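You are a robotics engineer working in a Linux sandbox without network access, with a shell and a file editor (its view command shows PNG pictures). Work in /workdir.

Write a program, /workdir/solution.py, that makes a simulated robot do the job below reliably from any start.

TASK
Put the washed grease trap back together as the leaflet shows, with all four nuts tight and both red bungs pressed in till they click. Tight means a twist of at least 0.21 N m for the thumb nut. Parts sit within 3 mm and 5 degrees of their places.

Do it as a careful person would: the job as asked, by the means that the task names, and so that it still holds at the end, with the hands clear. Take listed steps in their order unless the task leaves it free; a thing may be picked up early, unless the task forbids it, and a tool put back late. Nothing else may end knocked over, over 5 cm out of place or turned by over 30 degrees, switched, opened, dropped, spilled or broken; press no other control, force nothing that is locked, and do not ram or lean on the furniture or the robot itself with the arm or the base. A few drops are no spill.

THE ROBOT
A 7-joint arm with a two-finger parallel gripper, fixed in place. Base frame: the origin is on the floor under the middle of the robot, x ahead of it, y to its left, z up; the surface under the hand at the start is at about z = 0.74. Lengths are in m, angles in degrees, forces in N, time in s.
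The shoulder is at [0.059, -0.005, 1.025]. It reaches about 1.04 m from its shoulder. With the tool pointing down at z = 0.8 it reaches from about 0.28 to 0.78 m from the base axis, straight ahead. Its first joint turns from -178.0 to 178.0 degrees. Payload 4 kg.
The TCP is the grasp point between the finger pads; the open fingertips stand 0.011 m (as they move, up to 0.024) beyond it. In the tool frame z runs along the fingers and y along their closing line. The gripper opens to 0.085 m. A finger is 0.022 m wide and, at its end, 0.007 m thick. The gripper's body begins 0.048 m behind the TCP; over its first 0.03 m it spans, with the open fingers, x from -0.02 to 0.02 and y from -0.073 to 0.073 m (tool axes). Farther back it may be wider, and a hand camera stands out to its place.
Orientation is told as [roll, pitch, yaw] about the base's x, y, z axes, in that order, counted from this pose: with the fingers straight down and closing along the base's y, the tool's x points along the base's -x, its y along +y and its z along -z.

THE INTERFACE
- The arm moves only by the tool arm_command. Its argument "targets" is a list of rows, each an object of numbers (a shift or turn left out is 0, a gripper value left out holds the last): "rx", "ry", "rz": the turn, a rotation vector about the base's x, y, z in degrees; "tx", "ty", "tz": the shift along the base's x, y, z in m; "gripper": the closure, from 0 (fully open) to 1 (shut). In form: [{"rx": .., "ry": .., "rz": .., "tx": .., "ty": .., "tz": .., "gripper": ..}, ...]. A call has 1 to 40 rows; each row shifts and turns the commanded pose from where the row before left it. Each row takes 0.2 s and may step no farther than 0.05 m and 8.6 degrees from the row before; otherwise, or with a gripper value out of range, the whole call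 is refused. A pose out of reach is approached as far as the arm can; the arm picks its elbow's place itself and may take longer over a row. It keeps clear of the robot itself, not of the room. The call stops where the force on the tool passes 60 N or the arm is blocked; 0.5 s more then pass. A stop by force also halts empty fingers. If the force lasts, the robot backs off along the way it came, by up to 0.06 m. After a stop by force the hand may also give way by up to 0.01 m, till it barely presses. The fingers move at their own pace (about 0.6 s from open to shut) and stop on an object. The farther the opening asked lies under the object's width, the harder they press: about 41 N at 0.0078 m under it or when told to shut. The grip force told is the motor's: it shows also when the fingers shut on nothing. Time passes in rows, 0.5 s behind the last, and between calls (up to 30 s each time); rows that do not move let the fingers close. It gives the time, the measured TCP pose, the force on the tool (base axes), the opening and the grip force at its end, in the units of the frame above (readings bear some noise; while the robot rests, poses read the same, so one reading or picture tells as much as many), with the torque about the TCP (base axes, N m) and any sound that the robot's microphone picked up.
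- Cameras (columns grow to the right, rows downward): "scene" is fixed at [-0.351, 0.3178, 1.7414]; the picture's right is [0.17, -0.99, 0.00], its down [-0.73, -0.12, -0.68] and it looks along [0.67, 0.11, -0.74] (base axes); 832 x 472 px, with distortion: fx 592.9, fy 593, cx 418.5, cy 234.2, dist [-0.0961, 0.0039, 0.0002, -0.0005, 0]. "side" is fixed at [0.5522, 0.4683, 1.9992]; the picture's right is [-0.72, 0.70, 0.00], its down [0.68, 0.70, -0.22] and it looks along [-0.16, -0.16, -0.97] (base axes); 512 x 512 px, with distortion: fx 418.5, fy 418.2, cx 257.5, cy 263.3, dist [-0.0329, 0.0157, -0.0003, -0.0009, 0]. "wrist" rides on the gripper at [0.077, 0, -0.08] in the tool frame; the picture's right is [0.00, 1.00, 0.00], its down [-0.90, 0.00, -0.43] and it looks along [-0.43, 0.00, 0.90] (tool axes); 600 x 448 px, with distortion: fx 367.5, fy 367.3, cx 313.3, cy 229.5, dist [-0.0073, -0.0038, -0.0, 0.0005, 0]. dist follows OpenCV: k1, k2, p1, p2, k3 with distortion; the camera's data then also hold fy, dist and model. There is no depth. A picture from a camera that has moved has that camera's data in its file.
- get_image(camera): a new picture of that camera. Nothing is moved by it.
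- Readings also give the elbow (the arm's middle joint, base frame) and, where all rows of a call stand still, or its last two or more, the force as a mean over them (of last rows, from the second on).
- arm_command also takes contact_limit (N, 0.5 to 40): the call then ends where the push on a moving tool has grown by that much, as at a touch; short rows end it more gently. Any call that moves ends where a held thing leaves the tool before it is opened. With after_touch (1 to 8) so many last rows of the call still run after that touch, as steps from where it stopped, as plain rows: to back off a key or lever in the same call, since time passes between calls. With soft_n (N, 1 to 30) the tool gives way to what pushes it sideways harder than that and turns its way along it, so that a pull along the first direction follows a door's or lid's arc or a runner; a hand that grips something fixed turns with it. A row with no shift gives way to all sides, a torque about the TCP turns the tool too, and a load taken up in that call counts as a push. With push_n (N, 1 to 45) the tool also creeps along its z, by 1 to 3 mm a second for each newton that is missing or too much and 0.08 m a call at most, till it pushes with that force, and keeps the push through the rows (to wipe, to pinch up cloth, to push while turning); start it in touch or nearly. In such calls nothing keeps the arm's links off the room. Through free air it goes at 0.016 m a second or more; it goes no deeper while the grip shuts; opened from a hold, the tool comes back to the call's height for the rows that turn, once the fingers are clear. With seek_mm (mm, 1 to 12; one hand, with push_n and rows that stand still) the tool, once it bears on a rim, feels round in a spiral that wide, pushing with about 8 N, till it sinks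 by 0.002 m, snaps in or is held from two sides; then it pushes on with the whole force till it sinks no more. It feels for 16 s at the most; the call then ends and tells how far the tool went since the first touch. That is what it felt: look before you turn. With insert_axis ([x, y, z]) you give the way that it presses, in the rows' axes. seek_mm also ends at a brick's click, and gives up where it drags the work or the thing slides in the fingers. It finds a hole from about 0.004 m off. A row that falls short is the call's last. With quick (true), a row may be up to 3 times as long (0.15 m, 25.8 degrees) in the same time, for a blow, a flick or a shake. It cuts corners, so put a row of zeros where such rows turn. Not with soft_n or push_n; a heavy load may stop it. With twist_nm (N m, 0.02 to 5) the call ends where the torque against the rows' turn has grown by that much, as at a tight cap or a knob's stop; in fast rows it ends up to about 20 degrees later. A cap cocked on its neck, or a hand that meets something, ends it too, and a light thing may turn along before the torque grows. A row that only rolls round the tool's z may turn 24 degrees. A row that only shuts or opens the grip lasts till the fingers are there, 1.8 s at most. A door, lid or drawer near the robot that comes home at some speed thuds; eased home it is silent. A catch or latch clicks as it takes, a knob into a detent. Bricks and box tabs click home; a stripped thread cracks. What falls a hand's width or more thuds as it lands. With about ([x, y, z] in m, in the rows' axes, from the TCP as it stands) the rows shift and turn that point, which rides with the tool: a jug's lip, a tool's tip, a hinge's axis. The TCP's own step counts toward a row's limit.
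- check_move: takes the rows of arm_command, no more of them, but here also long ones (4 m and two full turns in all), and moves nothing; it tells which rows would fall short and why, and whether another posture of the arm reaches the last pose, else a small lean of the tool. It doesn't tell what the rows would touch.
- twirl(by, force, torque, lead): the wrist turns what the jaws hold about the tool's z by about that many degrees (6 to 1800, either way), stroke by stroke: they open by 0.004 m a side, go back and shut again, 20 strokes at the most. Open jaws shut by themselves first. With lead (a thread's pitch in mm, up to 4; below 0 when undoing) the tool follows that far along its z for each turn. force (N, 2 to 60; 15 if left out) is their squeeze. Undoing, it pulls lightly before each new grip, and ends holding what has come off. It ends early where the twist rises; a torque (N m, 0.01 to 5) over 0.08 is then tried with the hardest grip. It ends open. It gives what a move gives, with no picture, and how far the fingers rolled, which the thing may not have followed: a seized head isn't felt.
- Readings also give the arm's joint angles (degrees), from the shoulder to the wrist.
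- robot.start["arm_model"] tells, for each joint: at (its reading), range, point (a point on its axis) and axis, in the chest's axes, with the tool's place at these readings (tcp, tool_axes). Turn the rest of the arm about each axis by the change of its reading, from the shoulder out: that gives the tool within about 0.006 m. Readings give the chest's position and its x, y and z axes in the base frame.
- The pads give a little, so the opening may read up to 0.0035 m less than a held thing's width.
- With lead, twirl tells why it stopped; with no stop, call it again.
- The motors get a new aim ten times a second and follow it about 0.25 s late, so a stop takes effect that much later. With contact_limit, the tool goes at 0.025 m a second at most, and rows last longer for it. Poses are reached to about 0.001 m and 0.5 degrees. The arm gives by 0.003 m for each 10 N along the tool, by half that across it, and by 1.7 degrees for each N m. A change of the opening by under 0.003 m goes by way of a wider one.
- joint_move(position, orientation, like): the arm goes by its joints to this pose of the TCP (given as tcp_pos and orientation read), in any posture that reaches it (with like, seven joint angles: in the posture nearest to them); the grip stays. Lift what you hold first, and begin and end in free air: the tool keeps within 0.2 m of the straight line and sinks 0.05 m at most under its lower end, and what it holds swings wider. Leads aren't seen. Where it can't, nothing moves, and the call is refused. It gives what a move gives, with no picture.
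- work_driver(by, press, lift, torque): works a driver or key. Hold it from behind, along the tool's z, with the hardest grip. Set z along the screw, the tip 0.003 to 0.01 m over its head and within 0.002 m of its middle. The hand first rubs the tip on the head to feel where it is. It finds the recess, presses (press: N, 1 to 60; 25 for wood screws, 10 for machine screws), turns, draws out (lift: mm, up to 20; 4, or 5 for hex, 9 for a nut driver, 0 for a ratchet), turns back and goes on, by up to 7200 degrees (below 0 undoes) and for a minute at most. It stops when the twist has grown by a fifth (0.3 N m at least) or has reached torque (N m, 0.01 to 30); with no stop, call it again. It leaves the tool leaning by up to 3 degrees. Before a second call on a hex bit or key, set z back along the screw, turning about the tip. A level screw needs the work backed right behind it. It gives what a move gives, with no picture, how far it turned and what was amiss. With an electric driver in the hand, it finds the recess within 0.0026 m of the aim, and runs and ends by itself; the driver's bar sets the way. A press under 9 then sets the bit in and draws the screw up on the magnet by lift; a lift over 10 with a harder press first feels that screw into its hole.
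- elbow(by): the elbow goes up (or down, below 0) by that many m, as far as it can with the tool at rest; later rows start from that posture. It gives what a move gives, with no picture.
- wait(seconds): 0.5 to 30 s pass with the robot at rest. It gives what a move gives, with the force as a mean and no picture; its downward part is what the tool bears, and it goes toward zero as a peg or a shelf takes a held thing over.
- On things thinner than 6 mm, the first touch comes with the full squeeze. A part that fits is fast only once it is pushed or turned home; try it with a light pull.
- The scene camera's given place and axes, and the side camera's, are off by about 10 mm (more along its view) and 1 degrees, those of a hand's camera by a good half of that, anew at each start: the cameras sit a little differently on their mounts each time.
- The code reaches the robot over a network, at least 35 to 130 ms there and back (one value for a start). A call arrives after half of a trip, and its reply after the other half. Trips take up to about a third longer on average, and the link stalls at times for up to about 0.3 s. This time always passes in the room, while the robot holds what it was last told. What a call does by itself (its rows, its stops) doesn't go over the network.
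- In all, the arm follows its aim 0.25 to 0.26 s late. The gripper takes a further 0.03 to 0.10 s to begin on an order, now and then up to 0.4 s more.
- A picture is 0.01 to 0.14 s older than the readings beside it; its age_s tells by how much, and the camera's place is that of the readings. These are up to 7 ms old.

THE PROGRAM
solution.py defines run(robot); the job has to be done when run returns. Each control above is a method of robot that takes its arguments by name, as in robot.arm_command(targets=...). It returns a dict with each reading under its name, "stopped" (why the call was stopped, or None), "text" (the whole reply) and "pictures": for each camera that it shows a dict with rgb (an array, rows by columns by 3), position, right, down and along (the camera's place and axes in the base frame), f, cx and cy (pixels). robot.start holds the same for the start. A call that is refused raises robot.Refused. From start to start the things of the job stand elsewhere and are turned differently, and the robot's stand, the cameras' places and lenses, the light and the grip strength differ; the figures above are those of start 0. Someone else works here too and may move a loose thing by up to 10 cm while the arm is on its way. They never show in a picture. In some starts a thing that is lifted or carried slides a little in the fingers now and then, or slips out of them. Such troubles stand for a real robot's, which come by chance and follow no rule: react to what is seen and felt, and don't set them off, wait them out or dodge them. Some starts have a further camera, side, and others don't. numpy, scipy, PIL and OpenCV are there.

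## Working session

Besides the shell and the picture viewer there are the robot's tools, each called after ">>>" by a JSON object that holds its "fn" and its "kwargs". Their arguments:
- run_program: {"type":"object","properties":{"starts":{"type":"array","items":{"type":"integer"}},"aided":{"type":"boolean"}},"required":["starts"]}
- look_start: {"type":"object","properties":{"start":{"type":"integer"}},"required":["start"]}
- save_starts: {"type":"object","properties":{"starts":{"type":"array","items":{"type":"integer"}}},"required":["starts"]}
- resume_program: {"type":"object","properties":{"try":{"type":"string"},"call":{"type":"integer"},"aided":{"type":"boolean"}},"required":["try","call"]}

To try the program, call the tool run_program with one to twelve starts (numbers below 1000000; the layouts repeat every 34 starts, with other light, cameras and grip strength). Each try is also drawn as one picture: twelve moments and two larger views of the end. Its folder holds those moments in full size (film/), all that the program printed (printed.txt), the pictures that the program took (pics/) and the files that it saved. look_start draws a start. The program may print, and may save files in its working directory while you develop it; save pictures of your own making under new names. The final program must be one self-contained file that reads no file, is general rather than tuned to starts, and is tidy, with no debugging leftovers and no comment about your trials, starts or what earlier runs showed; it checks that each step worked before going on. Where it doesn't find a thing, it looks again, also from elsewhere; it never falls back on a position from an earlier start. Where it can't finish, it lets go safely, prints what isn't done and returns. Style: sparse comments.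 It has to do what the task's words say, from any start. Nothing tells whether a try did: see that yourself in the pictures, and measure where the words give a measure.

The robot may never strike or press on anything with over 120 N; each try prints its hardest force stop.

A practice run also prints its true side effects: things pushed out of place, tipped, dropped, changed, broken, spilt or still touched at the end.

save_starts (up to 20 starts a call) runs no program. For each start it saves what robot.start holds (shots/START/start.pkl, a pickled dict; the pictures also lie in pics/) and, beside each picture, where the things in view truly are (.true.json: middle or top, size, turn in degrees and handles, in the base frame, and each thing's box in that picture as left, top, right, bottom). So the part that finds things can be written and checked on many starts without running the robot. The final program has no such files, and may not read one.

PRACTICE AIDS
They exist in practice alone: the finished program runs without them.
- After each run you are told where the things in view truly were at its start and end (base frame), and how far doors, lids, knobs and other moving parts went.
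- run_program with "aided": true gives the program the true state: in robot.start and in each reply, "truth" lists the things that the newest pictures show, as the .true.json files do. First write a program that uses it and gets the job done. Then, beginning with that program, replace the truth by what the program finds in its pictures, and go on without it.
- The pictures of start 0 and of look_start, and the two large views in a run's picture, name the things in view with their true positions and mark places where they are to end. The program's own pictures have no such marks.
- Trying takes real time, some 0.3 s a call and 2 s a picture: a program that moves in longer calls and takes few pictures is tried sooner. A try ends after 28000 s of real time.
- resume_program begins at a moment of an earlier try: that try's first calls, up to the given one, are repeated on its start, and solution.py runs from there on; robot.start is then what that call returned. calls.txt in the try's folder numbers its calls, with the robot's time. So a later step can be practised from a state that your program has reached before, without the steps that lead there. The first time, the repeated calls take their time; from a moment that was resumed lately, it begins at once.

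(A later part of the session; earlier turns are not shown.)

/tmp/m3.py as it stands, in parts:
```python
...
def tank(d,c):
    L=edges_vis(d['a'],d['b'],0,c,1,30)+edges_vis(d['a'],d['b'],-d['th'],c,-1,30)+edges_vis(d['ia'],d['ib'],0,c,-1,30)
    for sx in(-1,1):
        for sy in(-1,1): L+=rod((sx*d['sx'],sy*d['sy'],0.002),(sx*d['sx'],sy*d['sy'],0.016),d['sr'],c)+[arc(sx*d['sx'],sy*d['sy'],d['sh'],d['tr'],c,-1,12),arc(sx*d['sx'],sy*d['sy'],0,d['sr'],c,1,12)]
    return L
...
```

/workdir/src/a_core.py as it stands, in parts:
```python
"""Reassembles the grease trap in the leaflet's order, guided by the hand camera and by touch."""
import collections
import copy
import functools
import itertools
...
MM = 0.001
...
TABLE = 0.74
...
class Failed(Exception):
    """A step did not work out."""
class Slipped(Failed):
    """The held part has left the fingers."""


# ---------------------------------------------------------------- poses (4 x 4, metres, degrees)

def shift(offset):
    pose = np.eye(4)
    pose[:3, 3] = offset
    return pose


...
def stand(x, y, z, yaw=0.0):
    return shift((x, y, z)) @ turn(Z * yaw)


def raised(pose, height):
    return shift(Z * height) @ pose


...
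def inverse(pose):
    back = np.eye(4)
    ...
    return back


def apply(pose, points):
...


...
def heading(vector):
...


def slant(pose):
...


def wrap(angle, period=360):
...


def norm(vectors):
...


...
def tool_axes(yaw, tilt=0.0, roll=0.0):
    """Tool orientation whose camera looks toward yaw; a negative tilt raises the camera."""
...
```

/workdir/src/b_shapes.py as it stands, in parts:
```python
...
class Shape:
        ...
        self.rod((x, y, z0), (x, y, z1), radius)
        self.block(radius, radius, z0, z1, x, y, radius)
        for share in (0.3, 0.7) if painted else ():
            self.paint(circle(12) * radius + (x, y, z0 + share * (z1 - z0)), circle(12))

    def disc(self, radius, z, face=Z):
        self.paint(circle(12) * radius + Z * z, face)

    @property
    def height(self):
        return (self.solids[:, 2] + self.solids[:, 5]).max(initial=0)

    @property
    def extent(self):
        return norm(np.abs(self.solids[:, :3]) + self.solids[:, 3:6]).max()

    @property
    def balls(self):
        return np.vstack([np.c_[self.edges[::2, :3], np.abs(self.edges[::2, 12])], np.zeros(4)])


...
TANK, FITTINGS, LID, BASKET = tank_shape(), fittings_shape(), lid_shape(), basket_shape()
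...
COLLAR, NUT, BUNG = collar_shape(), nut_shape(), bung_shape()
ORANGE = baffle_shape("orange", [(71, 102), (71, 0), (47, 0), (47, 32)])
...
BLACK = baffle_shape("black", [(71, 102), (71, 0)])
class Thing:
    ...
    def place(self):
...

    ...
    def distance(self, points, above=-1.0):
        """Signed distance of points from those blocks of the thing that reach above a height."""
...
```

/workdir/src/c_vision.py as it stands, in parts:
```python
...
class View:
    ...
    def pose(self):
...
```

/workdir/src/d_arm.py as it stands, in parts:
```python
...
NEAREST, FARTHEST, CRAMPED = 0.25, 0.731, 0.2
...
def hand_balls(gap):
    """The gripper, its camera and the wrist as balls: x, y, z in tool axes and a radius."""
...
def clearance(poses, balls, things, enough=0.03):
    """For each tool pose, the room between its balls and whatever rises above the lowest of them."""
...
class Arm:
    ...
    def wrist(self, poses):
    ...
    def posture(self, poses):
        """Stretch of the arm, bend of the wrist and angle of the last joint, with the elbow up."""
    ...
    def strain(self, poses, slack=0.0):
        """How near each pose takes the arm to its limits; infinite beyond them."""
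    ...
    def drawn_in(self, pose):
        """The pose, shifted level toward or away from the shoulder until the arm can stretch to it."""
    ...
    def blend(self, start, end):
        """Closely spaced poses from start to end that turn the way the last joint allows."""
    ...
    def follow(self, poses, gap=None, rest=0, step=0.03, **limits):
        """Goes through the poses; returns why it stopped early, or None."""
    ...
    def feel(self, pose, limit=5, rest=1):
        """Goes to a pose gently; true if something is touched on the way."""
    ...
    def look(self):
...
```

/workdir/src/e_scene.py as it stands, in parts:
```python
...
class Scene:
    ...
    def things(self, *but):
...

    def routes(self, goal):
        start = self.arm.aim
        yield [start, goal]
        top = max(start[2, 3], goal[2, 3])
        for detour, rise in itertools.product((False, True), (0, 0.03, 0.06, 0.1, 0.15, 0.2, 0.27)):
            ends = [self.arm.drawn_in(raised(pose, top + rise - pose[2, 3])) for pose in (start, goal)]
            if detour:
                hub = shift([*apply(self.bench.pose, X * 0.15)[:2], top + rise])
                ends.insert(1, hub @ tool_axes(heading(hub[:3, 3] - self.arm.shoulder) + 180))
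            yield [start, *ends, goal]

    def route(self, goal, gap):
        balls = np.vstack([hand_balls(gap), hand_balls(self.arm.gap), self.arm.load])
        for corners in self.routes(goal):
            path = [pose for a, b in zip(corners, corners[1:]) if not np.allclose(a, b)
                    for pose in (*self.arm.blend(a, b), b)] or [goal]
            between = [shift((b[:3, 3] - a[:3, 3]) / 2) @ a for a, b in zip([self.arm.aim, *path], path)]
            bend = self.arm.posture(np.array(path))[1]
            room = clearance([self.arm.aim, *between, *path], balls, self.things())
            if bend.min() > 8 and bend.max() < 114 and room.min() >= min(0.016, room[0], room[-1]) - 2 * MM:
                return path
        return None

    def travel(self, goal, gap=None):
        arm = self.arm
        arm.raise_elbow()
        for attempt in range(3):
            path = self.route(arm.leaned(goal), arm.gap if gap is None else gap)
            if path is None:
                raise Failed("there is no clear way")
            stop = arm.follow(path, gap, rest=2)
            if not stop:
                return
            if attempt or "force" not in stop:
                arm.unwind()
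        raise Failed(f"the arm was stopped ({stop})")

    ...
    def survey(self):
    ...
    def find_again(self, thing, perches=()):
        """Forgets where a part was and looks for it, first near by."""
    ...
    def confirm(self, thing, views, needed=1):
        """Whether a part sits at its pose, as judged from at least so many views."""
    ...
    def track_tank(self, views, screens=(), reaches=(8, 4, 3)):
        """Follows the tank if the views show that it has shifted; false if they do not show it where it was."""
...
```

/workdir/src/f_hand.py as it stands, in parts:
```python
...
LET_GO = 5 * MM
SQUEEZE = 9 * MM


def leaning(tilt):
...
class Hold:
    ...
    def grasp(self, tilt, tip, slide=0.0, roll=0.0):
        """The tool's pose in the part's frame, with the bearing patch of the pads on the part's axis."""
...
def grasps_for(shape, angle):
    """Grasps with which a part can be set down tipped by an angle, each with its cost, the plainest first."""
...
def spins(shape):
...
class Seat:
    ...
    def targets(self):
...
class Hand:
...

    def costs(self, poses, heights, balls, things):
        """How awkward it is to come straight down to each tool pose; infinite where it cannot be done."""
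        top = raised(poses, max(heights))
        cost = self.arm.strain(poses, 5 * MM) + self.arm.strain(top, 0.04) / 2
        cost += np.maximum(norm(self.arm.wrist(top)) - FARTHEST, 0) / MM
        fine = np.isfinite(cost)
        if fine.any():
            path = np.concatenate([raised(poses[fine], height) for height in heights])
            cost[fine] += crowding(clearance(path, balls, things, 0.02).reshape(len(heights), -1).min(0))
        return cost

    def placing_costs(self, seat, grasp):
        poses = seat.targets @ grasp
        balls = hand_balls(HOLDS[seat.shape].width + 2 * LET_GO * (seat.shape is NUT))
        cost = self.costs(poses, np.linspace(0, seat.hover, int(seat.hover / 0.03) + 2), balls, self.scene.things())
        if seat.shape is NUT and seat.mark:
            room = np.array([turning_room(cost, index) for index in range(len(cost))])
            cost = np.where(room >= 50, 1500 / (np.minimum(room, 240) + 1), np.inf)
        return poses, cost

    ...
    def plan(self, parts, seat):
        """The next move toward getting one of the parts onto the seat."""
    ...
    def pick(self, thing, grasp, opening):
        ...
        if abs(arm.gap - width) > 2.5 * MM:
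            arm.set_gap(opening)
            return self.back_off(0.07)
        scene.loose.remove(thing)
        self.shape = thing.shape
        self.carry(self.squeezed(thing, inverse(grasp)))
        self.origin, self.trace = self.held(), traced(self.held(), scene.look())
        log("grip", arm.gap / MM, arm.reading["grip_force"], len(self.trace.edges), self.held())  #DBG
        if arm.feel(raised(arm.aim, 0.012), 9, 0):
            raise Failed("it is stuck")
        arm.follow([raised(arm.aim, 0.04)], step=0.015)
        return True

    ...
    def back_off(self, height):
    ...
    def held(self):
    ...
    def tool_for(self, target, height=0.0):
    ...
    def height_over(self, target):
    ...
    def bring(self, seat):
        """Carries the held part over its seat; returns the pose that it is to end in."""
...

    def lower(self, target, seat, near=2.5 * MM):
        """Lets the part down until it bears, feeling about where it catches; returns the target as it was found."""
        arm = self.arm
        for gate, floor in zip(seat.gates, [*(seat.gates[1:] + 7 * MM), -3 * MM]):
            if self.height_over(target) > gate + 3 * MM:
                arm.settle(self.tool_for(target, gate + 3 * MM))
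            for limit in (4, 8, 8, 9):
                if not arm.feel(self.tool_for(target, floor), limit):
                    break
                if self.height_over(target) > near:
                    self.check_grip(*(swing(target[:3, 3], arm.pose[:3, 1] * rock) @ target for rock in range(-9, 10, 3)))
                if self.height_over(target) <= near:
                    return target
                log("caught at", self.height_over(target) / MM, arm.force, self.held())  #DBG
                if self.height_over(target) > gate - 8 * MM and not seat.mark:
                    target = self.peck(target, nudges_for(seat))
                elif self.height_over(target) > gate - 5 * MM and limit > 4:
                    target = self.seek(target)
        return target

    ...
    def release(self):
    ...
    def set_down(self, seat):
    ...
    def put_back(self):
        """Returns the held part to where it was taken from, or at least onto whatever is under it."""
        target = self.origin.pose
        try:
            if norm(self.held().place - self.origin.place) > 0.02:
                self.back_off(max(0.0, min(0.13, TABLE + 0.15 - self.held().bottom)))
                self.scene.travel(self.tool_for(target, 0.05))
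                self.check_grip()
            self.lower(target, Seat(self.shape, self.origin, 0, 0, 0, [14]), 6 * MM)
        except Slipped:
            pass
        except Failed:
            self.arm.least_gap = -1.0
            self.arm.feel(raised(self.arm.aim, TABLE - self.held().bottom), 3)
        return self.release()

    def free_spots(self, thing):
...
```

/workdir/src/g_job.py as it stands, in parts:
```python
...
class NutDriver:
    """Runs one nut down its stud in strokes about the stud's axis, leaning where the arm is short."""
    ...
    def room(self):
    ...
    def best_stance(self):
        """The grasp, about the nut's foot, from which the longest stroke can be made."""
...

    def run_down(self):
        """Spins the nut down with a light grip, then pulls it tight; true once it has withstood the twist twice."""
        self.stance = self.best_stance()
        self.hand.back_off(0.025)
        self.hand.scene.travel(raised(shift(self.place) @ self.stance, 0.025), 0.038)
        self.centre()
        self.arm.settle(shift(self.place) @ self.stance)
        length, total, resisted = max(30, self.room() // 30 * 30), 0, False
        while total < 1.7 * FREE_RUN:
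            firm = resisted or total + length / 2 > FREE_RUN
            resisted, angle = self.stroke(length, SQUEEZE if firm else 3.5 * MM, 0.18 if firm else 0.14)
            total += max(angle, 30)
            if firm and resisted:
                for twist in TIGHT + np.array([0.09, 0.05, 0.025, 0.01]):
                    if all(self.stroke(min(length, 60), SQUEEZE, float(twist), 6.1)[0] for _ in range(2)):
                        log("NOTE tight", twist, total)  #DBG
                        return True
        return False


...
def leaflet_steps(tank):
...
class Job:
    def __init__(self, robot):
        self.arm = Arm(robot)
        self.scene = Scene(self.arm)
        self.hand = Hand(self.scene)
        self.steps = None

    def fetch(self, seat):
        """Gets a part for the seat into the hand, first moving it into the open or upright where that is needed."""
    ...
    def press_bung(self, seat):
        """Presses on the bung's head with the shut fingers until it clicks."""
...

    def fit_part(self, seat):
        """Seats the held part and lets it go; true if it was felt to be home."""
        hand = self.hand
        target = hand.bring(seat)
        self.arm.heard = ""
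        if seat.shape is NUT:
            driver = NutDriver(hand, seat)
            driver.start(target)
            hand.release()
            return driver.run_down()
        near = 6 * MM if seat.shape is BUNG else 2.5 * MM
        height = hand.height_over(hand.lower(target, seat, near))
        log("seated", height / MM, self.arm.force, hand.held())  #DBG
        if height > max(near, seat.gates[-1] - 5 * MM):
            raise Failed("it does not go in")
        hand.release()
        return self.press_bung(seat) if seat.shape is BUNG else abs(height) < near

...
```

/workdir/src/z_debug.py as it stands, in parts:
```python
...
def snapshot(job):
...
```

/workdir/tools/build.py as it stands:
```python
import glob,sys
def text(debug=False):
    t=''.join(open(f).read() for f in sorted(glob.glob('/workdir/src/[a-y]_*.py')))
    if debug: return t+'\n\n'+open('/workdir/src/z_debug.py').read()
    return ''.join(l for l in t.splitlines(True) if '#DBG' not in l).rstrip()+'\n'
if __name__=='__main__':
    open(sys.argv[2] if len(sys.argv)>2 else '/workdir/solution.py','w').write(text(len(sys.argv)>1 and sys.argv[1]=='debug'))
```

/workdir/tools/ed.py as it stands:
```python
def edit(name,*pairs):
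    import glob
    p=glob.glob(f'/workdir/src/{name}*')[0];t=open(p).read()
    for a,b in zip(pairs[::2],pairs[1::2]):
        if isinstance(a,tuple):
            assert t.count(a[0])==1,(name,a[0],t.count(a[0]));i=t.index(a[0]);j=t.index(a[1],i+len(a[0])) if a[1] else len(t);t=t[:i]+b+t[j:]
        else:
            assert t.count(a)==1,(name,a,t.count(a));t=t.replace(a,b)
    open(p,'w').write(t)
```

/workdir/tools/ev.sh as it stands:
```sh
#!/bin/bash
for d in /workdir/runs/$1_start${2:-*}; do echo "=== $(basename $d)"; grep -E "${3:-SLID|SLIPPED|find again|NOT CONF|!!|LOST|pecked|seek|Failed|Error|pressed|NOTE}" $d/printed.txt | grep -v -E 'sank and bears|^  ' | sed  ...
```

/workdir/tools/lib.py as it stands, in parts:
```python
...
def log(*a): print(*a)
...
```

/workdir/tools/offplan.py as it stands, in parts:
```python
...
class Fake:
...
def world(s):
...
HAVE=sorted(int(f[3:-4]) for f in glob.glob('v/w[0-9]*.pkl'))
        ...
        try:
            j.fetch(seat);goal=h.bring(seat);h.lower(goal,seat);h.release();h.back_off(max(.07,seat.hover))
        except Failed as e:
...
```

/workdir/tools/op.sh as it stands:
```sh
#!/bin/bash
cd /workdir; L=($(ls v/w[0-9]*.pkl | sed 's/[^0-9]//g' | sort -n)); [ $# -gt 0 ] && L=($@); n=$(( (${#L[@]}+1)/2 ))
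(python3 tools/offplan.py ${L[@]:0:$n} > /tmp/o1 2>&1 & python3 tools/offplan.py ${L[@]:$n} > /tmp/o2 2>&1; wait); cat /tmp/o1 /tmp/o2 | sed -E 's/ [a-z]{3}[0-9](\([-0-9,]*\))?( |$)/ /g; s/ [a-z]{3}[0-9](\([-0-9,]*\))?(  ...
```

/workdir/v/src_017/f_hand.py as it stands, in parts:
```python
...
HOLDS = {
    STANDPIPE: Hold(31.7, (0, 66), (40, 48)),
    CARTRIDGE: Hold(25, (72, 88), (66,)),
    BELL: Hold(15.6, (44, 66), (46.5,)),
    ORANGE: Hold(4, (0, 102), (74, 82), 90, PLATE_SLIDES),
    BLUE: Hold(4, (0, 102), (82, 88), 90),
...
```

```bash
cd /workdir && sed -i "s/if tb.get_type()=='function' and s.is_local() and not s.is_referenced.*/pass/" tools/lint.py && cat > /tmp/a.py <<'E'
import sys;sys.path.insert(0,'/workdir/tools')
from offplan import *
r,j=world(11);a=j.arm;sc=j.scene;h=j.hand
print('11 facing',a.facing,a.aim[:3,3],a.posture(a.aim),a.shoulder, r.j7)
seat=leaflet_steps(sc.tank)[0]
p=h.plan([t for t in sc.loose if t.shape is seat.shape],seat);g=raised(p.thing.pose@p.grasp,.06);print(p.cost,g[:3,3],a.posture(g))
balls=np.vstack([hand_balls(p.opening),hand_balls(a.gap)])
for corners in sc.routes(g):
    path=[pose for x,b in zip(corners,corners[1:]) if not np.allclose(x,b) for pose in (*a.blend(x,b),b)]
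    bend=a.posture(np.array(path))[1];room=clearance(path,balls,sc.things());print(bend.min().round(),bend.max().round(),room.min().round(3),room[-1].round(3),room.argmin(),len(room))
def why(pose,balls,things):
    pts=apply(pose,balls[:,:3]);o=[]
    for t in things:
        d=t.distance(pts,(pts[:,2]-balls[:,3]).min())-balls[:,3]
        if d.min()<.01:o.append((t.shape.name,round(d.min()*1000,1),np.round(balls[d.argmin()]*1000)))
    return o
for s,shape in ((18,ORANGE),(13,ORANGE),(22,BLACK)):
    r,j=world(s);a=j.arm;sc=j.scene;h=j.hand
    for seat in leaflet_steps(sc.tank):
        t=[t for t in sc.loose if t.shape is seat.shape][0]
        if seat.shape is shape: break
        sc.loose.remove(t);sc.mounted.append(Thing(seat.shape,seat.pose))
    p=h.plan([t],seat);g=t.pose@p.grasp;ps,c=h.placing_costs(seat,p.grasp)
    print(s,p.cost,t.place,p.grasp[:3,3],'strain',a.strain(g),a.posture(g),'place',c,why(g,hand_balls(p.opening),sc.things(t)),why(ps[c.argmin()],hand_balls(.004),sc.things()))
E
python3 /tmp/a.py; python3 tools/world.py 2>&1 | tail -3; cat tools/world.py
```

```text
11 facing -45.109621917487964 [ 0.065 -0.455  1.15 ] (np.float64(0.6293663877265768), np.float64(97.13414781471658), np.float64(-90.64218953635239)) [ 0.06  -0.     1.025] -90.64218953635239
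2.0244241236035916 [ 0.281 -0.632  0.863] (np.float64(0.685992775443177), np.float64(77.95779386908067), np.float64(-4.386401706345373))
77.0 95.0 0.013 0.024 15 18
78.0 120.0 0.02 0.024 25 28
78.0 123.0 0.019 0.024 30 33
78.0 126.0 0.018 0.024 32 35
78.0 130.0 0.017 0.024 36 39
78.0 136.0 0.015 0.024 41 44
78.0 143.0 0.014 0.024 47 50
77.0 159.0 0.01 0.024 59 62
78.0 120.0 0.02 0.024 37 40
78.0 123.0 0.019 0.024 41 44
78.0 126.0 0.018 0.024 42 45
78.0 130.0 0.017 0.024 44 47
78.0 136.0 0.015 0.024 47 50
78.0 149.0 0.014 0.024 52 55
77.0 159.0 0.01 0.024 70 73
18 40.39231141985227 [0.744 0.28  0.745] [0.    0.015 0.099] strain 2.67011934059708 (np.float64(0.7259036859114619), np.float64(86.61859414869166), np.float64(-93.89433819164333)) place [   inf 15.527] [('black baffle', np.float64(8.3), array([-10.,  34., -27.,  10.]))] [('bell', np.float64(8.4), array([-10., -25., -27.,  10.]))]
13 28.266211059783416 [0.719 0.248 0.744] [0.    0.008 0.106] strain 0.6093044272862618 (np.float64(0.6507930399773074), np.float64(68.33180726172411), np.float64(-109.2811364088548)) place [12.257    inf] [] []
22 55.34401155583113 [0.651 0.251 0.745] [-0.    -0.015  0.108] strain 0.4282821108888783 (np.float64(0.6167772292695947), np.float64(58.872861051111165), np.float64(-91.62057287215582)) place [  inf 39.84] [] [('cartridge', np.float64(8.3), array([-8.,  6., 15.,  4.]))]
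    for d in sorted(glob.glob('/workdir/runs/%s*'%sys.argv[1])):
                                                  ~~~~~~~~^^^
IndexError: list index out of range
import sys,pickle,glob
for d in sorted(glob.glob('/workdir/runs/%s*'%sys.argv[1])):
    s=int(d.split('start')[1]);L=pickle.load(open(d+'/log.pkl','rb'))
    if not L['snaps'] or s>39 or L['snaps'][0]['left']<18: continue
    S=L['snaps'][0];pickle.dump([('tank',0,S['tank'])]+S['fixtures']+S['loose'],open(f'/workdir/v/w{s}.pkl','wb'))
```

```bash
cd /workdir && cat > /tmp/a.py <<'E'
import sys;sys.path.insert(0,'/workdir/tools')
from offplan import *
def why(pose,balls,things):
    pts=apply(pose,balls[:,:3]);o=[]
    for t in things:
        d=t.distance(pts,(pts[:,2]-balls[:,3]).min())-balls[:,3]
        if d.min()<.008:o.append((t.shape.name,float(round(d.min()*1000,1)),np.round(balls[d.argmin()]*1000)))
    return o
for s,shape in ((18,ORANGE),(13,ORANGE),(22,BLACK)):
    r,j=world(s);a=j.arm;sc=j.scene;h=j.hand
    for seat in leaflet_steps(sc.tank):
        t=[t for t in sc.loose if t.shape is seat.shape][0]
        if seat.shape is shape: break
        sc.loose.remove(t);sc.mounted.append(Thing(seat.shape,seat.pose))
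    print(s,t.place,heading(t.pose[:,0]),'tank',sc.tank.place,heading(sc.tank.pose[:,0]),a.shoulder)
    for tilt in (0,-16,16,-32,32,-40):
        G=HOLDS[shape].grasp(tilt,HOLDS[shape].tips[0]);o=''
        for g in t.pose@spins(shape)@G: o+=' P%s%s'%(np.round(np.array(a.posture(g))*(1000,1,1)),why(g,hand_balls(.011),sc.things(t)))
        for g in seat.targets@G: o+=' S%s%s'%(np.round(np.array(a.posture(g))*(1000,1,1)),np.round(np.array(a.posture(raised(g,seat.hover)))*(1000,1,1)))
        print(' ',tilt,o,h.placing_costs(seat,G)[1])
E
python3 /tmp/a.py
```

```text
18 [0.744 0.28  0.745] -144.11450110958867 tank [0.503 0.479 0.741] 50.197383864816366 [0.06  0.    1.025]
  0  P[756. 101. 104.][] P[756. 101. -76.][] S[715.  85. -87.][747. 110. -87.] S[715.  85.  93.][747. 110.  93.] [38.565 38.641]
  -16  P[779. 105. 107.][] P[739.  98. -81.][] S[715.  85. -96.][745. 109. -89.] S[723.  90. 100.][753. 111.  94.] [33.772    inf]
  16  P[739.  98.  99.][] P[779. 105. -73.][] S[723.  90. -80.][753. 111. -86.] S[715.  85.  84.][745. 109.  91.] [   inf 33.675]
  -32  P[805. 109. 108.][] P[729.  89. -90.][] S[ 720.   90. -103.][745. 109. -90.] S[736. 104. 100.][760. 112.  95.] [34.869    inf]
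  32  P[729.  89.  90.][] P[805. 109. -72.][] S[736. 104. -80.][760. 112. -85.] S[720.  90.  77.][745. 109.  90.] [   inf 34.633]
  -40  P[819. 111. 109.][] P[726.  88. -95.][] S[ 725.   94. -104.][745. 109. -91.] S[744. 106. 102.][764. 113.  95.] [35.539    inf]
13 [0.719 0.248 0.744] 44.97751154925534 tank [0.507 0.493 0.74 ] 56.75142860769717 [ 0.06  -0.     1.025]
  0  P[723.  89. -66.][] P[723.  89. 114.][] S[728.  91. -82.][759. 109. -82.] S[728.  91.  98.][759. 109.  98.] [51.51  51.738]
  -16  P[690.  73. -77.][] P[761. 108. 117.][] S[719.  85. -90.][749. 108. -83.] S[744. 103. 102.][773. 112.  99.] [37.981    inf]
  16  P[761. 108. -63.][] P[690.  73. 103.][] S[744. 103. -78.][773. 112. -81.] S[719.  85.  90.][749. 108.  97.] [   inf 38.041]
  -32  P[665.  67. -93.][] P[799. 114. 118.][] S[717.  86. -99.][741. 106. -86.] S[764. 106. 105.][787. 114. 100.] [30.97   inf]
  32  P[799. 114. -62.][] P[665.  67.  87.][] S[764. 106. -75.][787. 114. -80.] S[717.  86.  81.][741. 106.  94.] [   inf 30.849]
  -40  P[ 656.   66. -102.][] P[817. 117. 117.][] S[ 718.   88. -102.][738. 106. -87.] S[775. 108. 106.][793. 115. 100.] [28.084    inf]
22 [0.651 0.251 0.745] 45.06082198220539 tank [0.479 0.537 0.741] -122.66347892548094 [0.06  0.    1.025]
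  0  P[654.  70. -68.][] P[654.  70. 112.][] S[741. 101.  95.][773. 110.  95.] S[741. 101. -85.][773. 110. -85.] [inf inf]
  -16  P[624.  61. -84.][] P[690.  85. 121.][] S[752. 103.  99.][782. 111.  96.] S[737. 100. -89.][768. 109. -86.] [inf inf]
  16  P[690.  85. -59.][] P[624.  61.  96.][] S[737. 100.  91.][768. 109.  94.] S[752. 103. -81.][782. 111. -84.] [inf inf]
  -32  P[ 604.   59. -104.][] P[727. 105. 122.][] S[768. 105. 102.][792. 113.  97.] S[739. 101. -93.][764. 108. -88.] [inf inf]
  32  P[727. 105. -58.][] P[604.  59.  76.][] S[739. 101.  87.][764. 108.  92.] S[768. 105. -78.][792. 113. -83.] [inf inf]
  -40  P[ 597.   61. -113.][] P[746. 117. 117.][] S[777. 107. 103.][797. 114.  97.] S[742. 101. -95.][763. 108. -89.] [inf inf]
```

```bash
cd /workdir && cat tools/tab.py; cat > /tmp/a.py <<'E'
import sys;sys.path.insert(0,'/workdir/tools')
from offplan import *
from tab import things
for s in range(34):
    T=things(s);T=T.values() if isinstance(T,dict) else T
    t=[t for t in T if 'tank' in t['name']]
    r=Fake(s);j=r.job=Job(r);sc=j.scene;h=j.hand;a=j.arm
    if not t: print(s,'no tank');continue
    t=t[0];sc.tank=Thing(TANK,stand(*t['centre'][:2],.74,t['yaw']));a.facing=heading(sc.tank.place-a.shoulder)
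    w=''
    if s in HAVE: w='%.0f'%heading(world(s)[1].scene.tank.pose[:,0])
    o=[]
    for seat in leaflet_steps(sc.tank):
        toll=np.inf
        for odd,g in grasps_for(seat.shape,0):
            if odd<toll: toll=min(toll,odd+h.placing_costs(seat,g)[1].min())
        o.append('%.0f'%toll);sc.mounted.append(Thing(seat.shape,seat.pose))
    print(s,'r%.3f'%norm((sc.tank.place-a.shoulder)[:2]),'rel%.0f'%wrap(t['yaw']-a.facing),t['yaw'],w,' '.join(o))
E
python3 /tmp/a.py
```

```text
import json,glob,pickle,numpy as np
def things(s):
    T={}
    for f in glob.glob(f'shots/{s}/pics/*.true.json'):
        for t in json.load(open(f))['things']:
            T[(t['name'],tuple(t['centre']))]=t
    return list(T.values())
if __name__=='__main__':
  names=set()
  for s in range(36):
    T=things(s); d=pickle.load(open(f'shots/{s}/start.pkl','rb'))
    def g(n):
        r=[t for t in T if n in t['name']]
        if not r: return '-'
        t=r[0]; return '%.2f,%.2f,%.3f y%d t%d'%(*t['centre'][:2],t['foot_top_z'][0],t['yaw'],t['tilt'])
    rs=[np.hypot(t['centre'][0]-.06,t['centre'][1]) for t in T]
    print(s,'tcp',np.round(d['tcp_pos'],2),d['orientation'][2],'sh%.2f'%d['chest position'][2],'|T',g('tank'),'|L',g(' lid'),'|B',g('basket'),'|bl',g('blue'),'r %.2f-%.2f'%(min(rs),max(rs)),'f%d'%d['pictures']['wrist']['f'],d['pictures']['wrist']['rgb'].shape[:2])
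    for t in T: names.add((t['name'],tuple(t['size']),tuple(k for k in t if k!='box')))
  for n in sorted(names): print(n)
0 r0.599 rel89 129.0 129 2 0 0 9 8 8 1 1 8 8 8 8 6 6 6 6 0 0
1 r0.502 rel67 67.0 67 1 0 0 9 8 8 1 0 8 8 8 8 6 6 6 6 0 0
2 r0.673 rel103 152.0 152 2 1 1 10 8 8 2 1 18 8 12 8 15 6 6 6 1 0
3 r0.631 rel-77 -28.0 -28 1 0 0 9 8 8 1 0 8 8 8 13 6 12 6 6 0 0
4 r0.624 rel20 72.0 72 2 0 1 10 8 8 1 0 8 8 18 17 6 14 6 16 0 1
5 r0.647 rel-91 -44.0 -44 2 0 1 9 8 8 1 1 8 12 8 12 6 10 10 6 0 0
6 r0.645 rel-107 -50.0  2 0 0 9 8 8 2 0 8 18 8 8 6 6 14 6 0 0
7 r0.626 rel-82 -37.0  1 0 0 9 8 8 1 1 8 8 8 12 6 6 6 6 0 0
8 r0.640 rel-100 -103.0 -103 2 0 1 9 8 8 1 0 8 14 8 10 6 6 13 6 0 0
9 r0.598 rel-94 -50.0  2 0 1 9 8 8 1 1 8 9 8 8 6 6 6 6 0 0
10 r0.692 rel-119 -62.0  1 1 0 10 8 8 4 2 13 19 8 10 12 6 18 6 3 0
11 r0.497 rel-74 -135.0 -135 1 0 0 9 8 8 1 0 8 8 8 8 6 6 6 6 0 0
12 r0.678 rel-106 -47.0  2 1 1 10 8 8 3 1 9 18 8 12 6 6 16 6 2 0
13 r0.666 rel9 57.0 57 3 0 2 25 9 9 1 0 8 8 19 18 6 17 6 19 0 2
14 r0.613 rel-94 -48.0  2 0 1 9 8 8 1 1 8 10 8 8 6 6 6 6 0 0
15 r0.537 rel-100 -45.0  2 0 1 9 8 8 1 0 8 8 8 8 6 6 6 6 0 0
16 r0.617 rel-92 -89.0  2 0 1 9 8 8 1 1 8 10 8 9 6 6 6 6 0 0
17 r0.615 rel-99 -50.0  2 0 1 9 8 8 1 0 8 12 8 8 6 6 6 6 0 0
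18 r0.652 rel3 50.0 50 3 0 2 32 9 9 1 0 8 8 18 18 6 17 6 17 0 2
19 r0.631 rel-101 -51.0  2 0 1 9 8 8 1 0 8 13 8 8 6 6 12 6 0 0
20 r0.538 rel-79 -45.0  1 0 0 9 8 8 1 0 8 8 8 8 6 6 6 6 0 0
21 r0.632 rel-66 -21.0  2 0 1 9 8 8 1 0 8 8 8 18 6 14 6 6 0 0
22 r0.680 rel-175 -123.0 -123 1 1 0 10 10 55 6 1 19 20 8 8 20 6 20 6 2 0
23 r0.654 rel-100 -51.0  2 0 1 9 8 8 2 0 8 15 8 11 6 6 14 6 0 0
24 r0.618 rel167 -144.0 -144 1 0 0 9 9 9 5 0 18 18 8 8 15 6 14 6 1 0
25 r0.647 rel-89 -40.0  2 0 0 9 8 8 1 1 8 12 8 12 6 11 6 6 0 0
26 r0.707 rel-134 -134.0 -134 1 2 0 10 8 9 6 2 18 21 8 8 16 6 21 6 3 0
27 r0.586 rel-100 -45.0  2 0 1 9 8 8 1 0 8 8 8 8 6 6 6 6 0 0
28 r0.565 rel-81 -36.0  1 0 0 9 8 8 1 1 8 8 8 8 6 6 6 6 0 0
29 r0.683 rel123 119.0 119 1 1 0 9 8 8 4 1 18 14 8 8 19 6 12 6 2 0
30 r0.652 rel84 133.0  2 0 1 9 8 8 1 1 12 8 14 8 6 6 6 13 0 0
31 r0.620 rel160 -145.0  1 0 0 9 8 8 5 0 18 15 8 8 15 6 13 6 1 0
32 r0.592 rel-100 -47.0  2 0 1 9 8 8 1 0 8 9 8 8 6 6 6 6 0 0
33 r0.617 rel-96 -42.0  2 0 1 9 8 8 1 1 8 11 8 8 6 6 6 6 0 0
```

```bash
cd /workdir && python3 - <<'E'
import sys;sys.path.insert(0,'tools')
from ed import edit
edit('f_',('    def costs(self, poses','        fine = np'),'''    def costs(self, poses, heights, balls, things, lenience=MM):
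        """How awkward it is to come straight down to each tool pose; infinite where it cannot be done."""
        top = raised(poses, max(heights))
        cost = self.arm.strain(poses, 5 * lenience) + self.arm.strain(top, 0.045) / 2
        cost += np.maximum(norm(self.arm.wrist(top)) - FARTHEST, 0) / lenience
''',
"        cost = self.costs(poses, np.linspace(0, seat.hover, int(seat.hover / 0.03) + 2), balls, self.scene.things())\n",
"        heights = np.linspace(0, seat.hover, int(seat.hover / 0.03) + 2)\n        cost = self.costs(poses, heights, balls, self.scene.things(), 2.5 * MM if seat.shape.period else MM)\n")
edit('e_',('    def routes(self, goal)','    def travel('),'''    def routes(self, goal):
        start = self.arm.aim
        yield [start, goal]
        for detour, rise in itertools.product((False, True), (0.03, 0.06, 0.1, 0.15, 0.2, 0.26, 0.33, 0.4)):
            level = min(start[2, 3], goal[2, 3]) + rise
            ends = [self.arm.drawn_in(raised(pose, max(0.0, level - pose[2, 3]))) for pose in (start, goal)]
            if detour:
                hub = shift([*apply(self.bench.pose, X * 0.15)[:2], level])
                ends.insert(1, hub @ tool_axes(heading(hub[:3, 3] - self.arm.shoulder) + 180))
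            yield [start, *ends, goal]

    def route(self, goal, gap):
        """The first way that keeps well clear of everything, or else the clearest that does not touch."""
        balls = np.vstack([hand_balls(gap), hand_balls(self.arm.gap), self.arm.load])
        best, most = None, 5 * MM
        for corners in self.routes(goal):
            path = [pose for a, b in zip(corners, corners[1:]) if not np.allclose(a, b)
                    for pose in (*self.arm.blend(a, b), b)] or [goal]
            bend = self.arm.posture(np.array(path))[1]
            if bend.min() > 8 and bend.max() < 114:
                between = [shift((b[:3, 3] - a[:3, 3]) / 2) @ a for a, b in zip([self.arm.aim, *path], path)]
                room = clearance([self.arm.aim, *between, *path], balls, self.things())
                if room.min() >= min(0.016, room[0], room[-1]) - 2 * MM:
                    return path
                if room.min() > most:
                    best, most = path, room.min()
        return best

''')
E
cat > /tmp/a.py <<'E'
import sys;sys.path.insert(0,'/workdir/tools')
from offplan import *
def why(pose,balls,things):
    pts=apply(pose,balls[:,:3]);o=[]
    for t in things:
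        d=t.distance(pts,(pts[:,2]-balls[:,3]).min())-balls[:,3]
        if d.min()<.002:o.append((t.shape.name,float(round(d.min()*1000,1)),np.round(balls[d.argmin()]*1000)))
    return o
r,j=world(5);a=j.arm;sc=j.scene;h=j.hand
for seat in leaflet_steps(sc.tank)[:15]:
    ts=[t for t in sc.loose if t.shape is seat.shape and norm(t.place[:2]-(.643,.508))>.01]
    sc.loose.remove(ts[0]);sc.mounted.append(Thing(seat.shape,seat.pose))
t=[t for t in sc.loose if t.shape is NUT][0];print(t.place,apply(inverse(sc.tank.pose),t.place))
res=[]
for odd,G in grasps_for(NUT,0):
    P=t.pose@spins(NUT)@G;st=a.strain(P,.005);room=clearance(P,hand_balls(.035),sc.things(t))
    for i in range(36):
        res.append((room[i] if np.isfinite(st[i]) else -1,odd,P[i],a.posture(P[i])[0],room[i]))
res.sort(key=lambda x:-x[0])
for x in res[:5]: print(x[0],x[1],np.degrees(np.arcsin(-x[2][2,0])),a.posture(x[2]),why(x[2],hand_balls(.035),sc.things(t)),[why(raised(x[2],z),hand_balls(.035),sc.things(t)) for z in (.012,.035,.06)])
res=[x for x in res if x[4]>.001];res.sort(key=lambda x:x[3])
for x in res[:5]: print(x[3],x[4],x[1],np.degrees(np.arcsin(-x[2][2,0])),a.posture(x[2]))
E
python3 /tmp/a.py; grep -n "nut" runs/017_start5/printed.txt | head; ls runs | tail -30
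```

```text
[0.643 0.508 0.74 ] [0.072 0.125 0.   ]
-0.009823965223224805 4.56 -8.0 (np.float64(0.7358669795996159), np.float64(85.8189608787353), np.float64(4.191218729050995)) [('tank', -7.0, array([-50.,  -8., -94.,  14.])), ('orange baffle', -2.4, array([-50.,  -8., -94.,  14.])), ('lid', -9.8, array([-50.,  -8., -94.,  14.]))] [[('tank', -5.4, array([-26.,   0., -78.,  14.])), ('lid', -9.2, array([-50.,  -8., -94.,  14.]))], [], []]
-0.010092330163283102 4.56 -8.0 (np.float64(0.7359962192881057), np.float64(85.84588115757957), np.float64(-6.350072015008124)) [('tank', -9.3, array([-50.,  -8., -94.,  14.])), ('orange baffle', -10.1, array([-50.,  -8., -94.,  14.])), ('lid', -9.8, array([-50.,  -8., -94.,  14.]))] [[('tank', -4.9, array([-50.,  -8., -94.,  14.])), ('orange baffle', 1.8, array([-50.,  -8., -94.,  14.])), ('lid', -9.2, array([-50.,  -8., -94.,  14.]))], [], []]
-0.01043793527386723 2.76 -8.0 (np.float64(0.7330212556386068), np.float64(80.99183887783504), np.float64(-6.452112874896027)) [('tank', -9.3, array([   0.,    0., -104.,   40.])), ('orange baffle', -10.2, array([-50.,  -8., -94.,  14.])), ('lid', -10.4, array([   0.,    0., -104.,   40.]))] [[('tank', -7.8, array([-26.,   0., -78.,  14.])), ('orange baffle', 1.8, array([-50.,  -8., -94.,  14.])), ('lid', -9.2, array([-50.,  -8., -94.,  14.]))], [], []]
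-0.010482541986884288 2.76 -8.0 (np.float64(0.7340994507058751), np.float64(82.78787745149327), np.float64(14.897835283940442)) [('tank', -9.4, array([   0.,    0., -104.,   40.])), ('lid', -10.5, array([   0.,    0., -104.,   40.]))] [[('tank', -7.9, array([-26.,   0., -78.,  14.])), ('lid', -9.2, array([-50.,  -8., -94.,  14.]))], [], []]
-0.010659045652311329 2.76 -8.0 (np.float64(0.7328816244202886), np.float64(80.7953477816279), np.float64(4.260425339691227)) [('tank', -9.5, array([   0.,    0., -104.,   40.])), ('orange baffle', -2.5, array([-50.,  -8., -94.,  14.])), ('lid', -10.7, array([   0.,    0., -104.,   40.]))] [[('tank', -8.4, array([-26.,   0., -78.,  14.])), ('lid', -9.2, array([-50.,  -8., -94.,  14.]))], [], []]
0.8128896720012738 0.0015552231873477464 5.199999999999999 7.999999999999998 (np.float64(0.8128896720012738), np.float64(99.40997647877764), np.float64(42.05277356109268))
0.812942060107085 0.0017191294955028417 22.55 8.0 (np.float64(0.812942060107085), np.float64(100.69681045793271), np.float64(32.76592338671607))
0.8154758495070725 0.0030839609347892757 25.6 8.0 (np.float64(0.8154758495070725), np.float64(100.69303639332342), np.float64(32.650960456958146))
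0.8158823601899373 0.0010699358370044963 22.55 8.0 (np.float64(0.8158823601899373), np.float64(101.19171822822031), np.float64(-25.09262679203532))
0.81652167576256 0.0011844194156278333 22.55 8.0 (np.float64(0.81652167576256), np.float64(101.29922069159981), np.float64(23.116641315923744))
15:23 v10 47s spot nut [0.444 0.35 0.744] 0.83
16:23 v10 47s spot nut [0.428 0.157 0.741] 0.829
17:23 v10 47s spot nut [0.302 0.454 0.744] 0.74
18:23 v10 47s spot nut [0.489 0.484 0.747] 0.31
23:25 v11 68s spot nut [0.489 0.484 0.747] 0.31
24:27 v12 77s spot nut [0.489 0.484 0.747] 0.31
25:29 v13 84s spot nut [0.489 0.484 0.747] 0.31
26:31 v14 89s spot nut [0.643 0.508 0.739] 0.849
011_start11
011_start13
011_start18
011_start2
011_start22
011_start24
011_start26
011_start29
011_start4
011_start5
011_start8
012_start1
013_start1
014_start1
015_start1
016_start1
016_start13
016_start22
017_start0
017_start11
017_start13
017_start18
017_start22
017_start24
017_start29
017_start3
017_start5
017_start8
018_start5
019_start18
```

```bash
cd /workdir && python3 - <<'E'
import sys;sys.path.insert(0,'tools')
from ed import edit
edit('a_','''    """The held part has left the fingers."""
''','''    """The held part has left the fingers."""


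class Stuck(Failed):
    """The held part withstands a light pull."""
''')
edit('f_','''        if arm.feel(raised(arm.aim, 0.012), 9, 0):
            raise Failed("it is stuck")
''','''        if arm.feel(raised(arm.aim, 0.012), 9, 0):
            arm.follow([self.tool_for(self.origin.pose)])
            raise Stuck("it is stuck")
''','''    @property
    def perches(self):
        return [apply(self.pose, Z * height) for height in (0, *self.gates)]
''','''    @property
    def perches(self):
        return [apply(self.pose, Z * height) for height in (0, *self.gates)]

    def miss(self, thing):
        return thing.place - self.pose[:3, 3]
''')
edit('g_',('    def fit_part(self, seat)',None),'''    def insert(self, seat):
        """Puts the held part onto its seat."""
        hand = self.hand
        target = hand.bring(seat)
        self.arm.heard = ""
        if seat.shape is NUT:
            NutDriver(hand, seat).start(target)
            return
        near = 6 * MM if seat.shape is BUNG else HOME
        height = hand.height_over(hand.lower(target, seat, near))
        log("seated", height / MM, self.arm.force, hand.held())  #DBG
        if height > max(near, seat.gates[-1] - 5 * MM):
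            raise Failed("it does not go in")

    def fit_part(self, seat):
        """Fetches a part, seats it, lets it go and makes it fast; true if it was felt to be home."""
        fast = False
        try:
            self.fetch(seat)
            self.insert(seat)
        except Stuck:
            if norm(seat.miss(self.hand.origin)[:2]) > 5 * MM:
                raise
            fast = True
        part = self.hand.release()
        if seat.shape is NUT:
            return NutDriver(self.hand, seat).run_down(part.place)
        if seat.shape is BUNG:
            return self.press_bung(seat) or fast
        return abs(seat.miss(part)[2]) < HOME

    def attempt(self, seat):
        """One go at fitting a part; returns what went wrong, or None."""
        scene, hand = self.scene, self.hand
        hand.dropped = None
        try:
            felt, fault = self.fit_part(seat), "it is not home"
        except Failed as failure:
            log("NOTE fault", str(failure), hand.shape and hand.held())  #DBG
            felt, fault = False, str(failure)
            if hand.shape and not isinstance(failure, Slipped):
                hand.put_back()
            if hand.shape:
                hand.release()
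        if not hand.dropped:
            return fault
        hand.back_off(max(0.07, min(seat.hover, 0.97 - self.arm.pose[2, 3])))
        if norm(seat.miss(hand.dropped)[:2]) < 0.02:
            views = [scene.look()]
            if seat.shape is not LID:
                scene.track_tank(views, [Thing(seat.shape, seat.pose)])
            thing = Thing(seat.shape, seat.pose)
            if (felt or seat.shape not in (NUT, BUNG)) and scene.confirm(thing, views, 1 if felt else 2):
                scene.mounted.append(thing)
                return None
            log("NOT CONFIRMED")  #DBG
        scene.find_again(hand.dropped, seat.perches)
        for thing in scene.loose:
            if felt and thing.shape is seat.shape and norm(seat.miss(thing)) < 3 * MM and slant(thing.pose) < 4:
                scene.loose.remove(thing)
                scene.mounted.append(thing)
                return None
        return fault

    def mount(self, seat):
        log("=====", seat.shape.name)  #DBG
        for _ in range(6):
            fault = self.attempt(seat)
            if not fault:
                return
        raise Failed(f"{seat.shape.name}: {fault}")

    def assemble(self):
        self.scene.survey()
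        self.steps = leaflet_steps(self.scene.tank)
        while self.steps:
            snapshot(self)  #DBG
            self.mount(self.steps[0])
            self.steps.pop(0)

    def withdraw(self):
        arm = self.arm
        with contextlib.suppress(Failed):
            self.scene.travel(arm.drawn_in(raised(arm.aim, max(0.0, TABLE + 0.3 - arm.aim[2, 3]))))


def run(robot):
    job = Job(robot)
    try:
        job.assemble()
        print("The grease trap is back together.")
    except Failed as failure:
        left = [seat.shape.name for seat in job.steps] or ["all parts"]
        print(f"Not done ({failure}). Still to fit: {', '.join(left)}.")
    job.withdraw()
''',"        self.steps = None\n","        self.steps = []\n",
'''    def run_down(self):
        """Spins the nut down with a light grip, then pulls it tight; true once it has withstood the twist twice."""
        self.stance = self.best_stance()
''','''    def run_down(self, place):
        """Spins the nut down with a light grip, then pulls it tight; true once it has withstood the twist twice."""
        self.place, self.stance = place, self.best_stance()
''')
edit('a_',"import collections\n","import collections\nimport contextlib\n")
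edit('f_',"SQUEEZE = 9 * MM\n","SQUEEZE = 9 * MM\nHOME = 2.5 * MM\n","def lower(self, target, seat, near=2.5 * MM)","def lower(self, target, seat, near)",
'''            self.arm.feel(raised(self.arm.aim, TABLE - self.held().bottom), 3)
        return self.release()
''','''            self.arm.feel(raised(self.arm.aim, TABLE - self.held().bottom), 3)
''')
E
sed -i 's/h.lower(goal,seat)/h.lower(goal,seat,HOME)/' tools/offplan.py; python3 tools/lint.py; tools/op.sh 11 13 18 22; tools/ev.sh 017 '*' 'SLIPPED|slipped' ; tools/ev.sh 016 '*' 'SLIPPED|slipped'
```

```text
shadow hy .Shape.frame
shadow hy .Shape.block
shadow hy .tray_shape
undefined self .Scene.top
unused def run
unused run
lines 2038 long [997, 1008, 1221, 1253, 1294, 1295, 1334, 1363, 1427, 1432, 1461, 1553, 1716, 1774, 1784, 1810, 1814]
11: ora10(-8) lid1(-1) col16(8) col19(8) col29D>13 nut20(8) nut26(24) none t71 [730 106  15 167]
13: ora22(-32) lid1(-8) col20(-24) col28(-24) nut25(-32) nut17(8) nut33(-40) bun10(16) t31 [731 102  17 171]
18: ora35(-40) lid3(-23) col10 col18(-24) col22(24) nut18(-40) nut31V0>19(-32) bun10(-8) t23 [731 104  23 156]
22: ora11(-8) blu10(-16) bla29(-16) col22(-24) col23(-24) col10 col10 nut21(-40) nut28(-40) nut11 t16 [731 106  18 167]
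=== 017_start0
508 v127 1010s SLIPPED [0.27 0.173 0.79] <far>
=== 017_start11
=== 017_start13
193 v56 318s SLIPPED [0.31 0.653 0.807] <err 0.7 -0.1 51.3 t0>
=== 017_start18
1165 v115 1845s SLIPPED [0.638 0.553 0.888] <err 6.5 -1.5 11.4 t38>
=== 017_start22
=== 017_start24
=== 017_start29
=== 017_start3
=== 017_start5
=== 017_start8
=== 016_start1
=== 016_start13
=== 016_start22
```

```bash
cd /workdir && python3 - <<'E'
import sys;sys.path.insert(0,'tools')
from ed import edit
edit('g_','''                thing = hand.set_down(plan.seat)
''','''                thing, hand.dropped = hand.set_down(plan.seat), None
''')
E
python3 tools/build.py debug && python3 -c "import solution"
```

```text
(no output)
```

>>> {"fn": "run_program", "kwargs": {"starts": [6,7,9,10,12,14,15,16,17,19,24,29], "aided": true}}

```text
start 6: the program ran to its end; ended at 1257 s after 793 calls; force stops 0; side effects: none; picture: runs/020_start6/film.png
truly, at the start (base frame, m): grease trap tank middle [0.41, 0.542, 0.808], turned -50.0 degrees; strainer basket middle [0.589, 0.194, 0.794], turned -44.0 degrees; slotted black baffle middle [0.615, 0.357, 0.795], turned 45.0 degrees; blue weir baffle middle [0.581, 0.324, 0.795], turned 45.0 degrees; orange outlet baffle middle [0.649, 0.391, 0.795], turned 45.0 degrees; enzyme cartridge middle [0.464, 0.243, 0.788], turned -164.0 degrees; white standpipe middle [0.834, 0.404, 0.773], turned 100.0 degrees; grey trap bell middle [0.681, 0.129, 0.773], turned -68.0 degrees; grease trap lid middle [0.075, 0.835, 0.777], turned -28.0 degrees; nylon collar middle [0.149, 0.445, 0.744], turned -46.0 degrees; nylon collar middle [0.282, 0.318, 0.744], turned -71.0 degrees; nylon collar middle [0.169, 0.493, 0.748], turned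 35.0 degrees; nylon collar middle [0.381, 0.382, 0.748], turned 33.0 degrees; thumb nut middle [0.301, 0.455, 0.751], turned 110.0 degrees; thumb nut middle [0.197, 0.385, 0.747], turned -78.0 degrees; thumb nut middle [0.081, 0.505, 0.747], turned -25.0 degrees
truly, at the end (base frame, m): grease trap tank middle [0.41, 0.542, 0.808], turned -50.0 degrees; strainer basket middle [0.352, 0.61, 0.797], turned -50.0 degrees; slotted black baffle middle [0.381, 0.577, 0.798], turned 130.0 degrees; blue weir baffle middle [0.413, 0.539, 0.798], turned 130.0 degrees; orange outlet baffle middle [0.442, 0.503, 0.798], turned 130.0 degrees; enzyme cartridge middle [0.396, 0.559, 0.791], turned -159.0 degrees; white standpipe middle [0.468, 0.473, 0.78], turned 25.0 degrees; grey trap bell middle [0.468, 0.473, 0.812], turned 46.0 degrees; grease trap lid middle [0.077, 0.884, 0.776], turned -30.0 degrees; nylon collar middle [0.149, 0.445, 0.744], turned -46.0 degrees; nylon collar middle [0.282, 0.318, 0.744], turned -71.0 degrees; nylon collar middle [0.169, 0.493, 0.748], turned 35.0 degrees; nylon collar middle [0.381, 0.382, 0.748], turned 33.0 degrees; thumb nut middle [0.301, 0.455, 0.751], turned 110.0 degrees; thumb nut middle [0.197, 0.385, 0.747], turned -78.0 degrees; thumb nut middle [0.081, 0.505, 0.747], turned -25.0 degrees
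                                                                                                                                                                                                                                                                                                                                                                                                                                                                                                                                                                                                                                                                                                                                                                                                                                                                                                                                                                                                                                                                                                                                                                                                                                                                                                                                                                                                                                                                                                                                                                                                                                                                                                                                                                                                                                                                                                                                                                                                                                                                                                                                                                                                                                                                                                                                                                                                                                                                                                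                                                 .
793 v292 1257s END left 11 real 1.18e+03 cpu 129

start 7: the program ran to its end; ended at 1735 s after 979 calls; force stops 0; side effects: none; picture: runs/020_start7/film.png
truly, at the start (base frame, m): grease trap tank middle [0.503, 0.442, 0.808], turned -37.0 degrees; strainer basket middle [0.569, 0.12, 0.794], turned 50.0 degrees; slotted black baffle middle [0.693, 0.23, 0.795], turned 45.0 degrees; blue weir baffle middle [0.66, 0.197, 0.795], turned 45.0 degrees; orange outlet baffle middle [0.727, 0.264, 0.795], turned 45.0 degrees; enzyme cartridge middle [0.869, 0.067, 0.784], turned 14.0 degrees; white standpipe middle [0.663, -0.1, 0.773], turned 111.0 degrees; grey trap bell middle [0.675, 0.03, 0.777], turned -92.0 degrees; grease trap lid middle [0.205, 0.703, 0.777], turned -72.0 degrees; nylon collar middle [0.392, 0.24, 0.748], turned -118.0 degrees; nylon collar middle [0.337, 0.36, 0.748], turned 18.0 degrees; nylon collar middle [0.304, 0.207, 0.744], turned -19.0 degrees; nylon collar middle [0.174, 0.395, 0.744], turned 139.0 degrees; thumb nut middle [0.366, 0.328, 0.751], turned -112.0 degrees; thumb nut middle [0.409, 0.162, 0.751], turned -138.0 degrees; thumb nut middle [0.414, 0.277, 0.751], turned 148.0 degrees
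truly, at the end (base frame, m): grease trap tank middle [0.503, 0.442, 0.808], turned -37.0 degrees; strainer basket middle [0.43, 0.497, 0.797], turned 143.0 degrees; slotted black baffle middle [0.467, 0.471, 0.798], turned 143.0 degrees; blue weir baffle middle [0.507, 0.44, 0.798], turned 143.0 degrees; orange outlet baffle middle [0.544, 0.412, 0.798], turned 143.0 degrees; enzyme cartridge middle [0.486, 0.455, 0.791], turned 32.0 degrees; white standpipe middle [0.575, 0.388, 0.78], turned 68.0 degrees; grey trap bell middle [0.575, 0.389, 0.812], turned -143.0 degrees; grease trap lid middle [0.503, 0.443, 0.878], turned -37.0 degrees; nylon collar middle [0.356, 0.485, 0.864], turned -119.0 degrees; nylon collar middle [0.651, 0.4, 0.864], turned -128.0 degrees; nylon collar middle [0.584, 0.311, 0.864], turned -21.0 degrees; nylon collar middle [0.423, 0.572, 0.864], turned 97.0 degrees; thumb nut middle [0.584, 0.312, 0.876], turned 153.0 degrees; thumb nut middle [0.422, 0.572, 0.876], turned 138.0 degrees; thumb nut middle [0.356, 0.484, 0.876], turned 61.0 degrees
                                                                                                                                                                                                                                                                                                                                                                                                                                                                                                                                                                                                                                                                                                                                                                                                                                                                                                                                                                                                                                                                                                                                                                                                                                                                                                                                                      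                                                                                                                                                                                                                                                                                                                                                                                                                                                                                                                                                                                                                                                                                                                                                                                                                                                                                                                                                                                                                                                                                                                                                                                            .
979 v150 1735s END left 0 real 2.16e+03 cpu 110

start 9: the program ran to its end; ended at 2915 s after 975 calls; force stops 0; side effects: none; picture: runs/020_start9/film.png
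truly, at the start (base frame, m): grease trap tank middle [0.487, 0.419, 0.808], turned -50.0 degrees; strainer basket middle [0.577, 0.12, 0.794], turned -38.0 degrees; slotted black baffle middle [0.691, 0.224, 0.795], turned 45.0 degrees; blue weir baffle middle [0.658, 0.19, 0.795], turned 45.0 degrees; orange outlet baffle middle [0.725, 0.258, 0.795], turned 45.0 degrees; enzyme cartridge middle [0.796, -0.001, 0.784], turned -132.0 degrees; white standpipe middle [0.895, 0.114, 0.773], turned -172.0 degrees; grey trap bell middle [0.637, -0.009, 0.777], turned 45.0 degrees; grease trap lid middle [0.329, 0.755, 0.777], turned 42.0 degrees; nylon collar middle [0.222, 0.363, 0.748], turned 44.0 degrees; nylon collar middle [0.269, 0.422, 0.748], turned 7.0 degrees; nylon collar middle [0.39, 0.117, 0.744], turned -163.0 degrees; nylon collar middle [0.211, 0.293, 0.744], turned -40.0 degrees; thumb nut middle [0.311, 0.316, 0.751], turned -172.0 degrees; thumb nut middle [0.431, 0.249, 0.751], turned -22.0 degrees; thumb nut middle [0.171, 0.432, 0.747], turned -148.0 degrees
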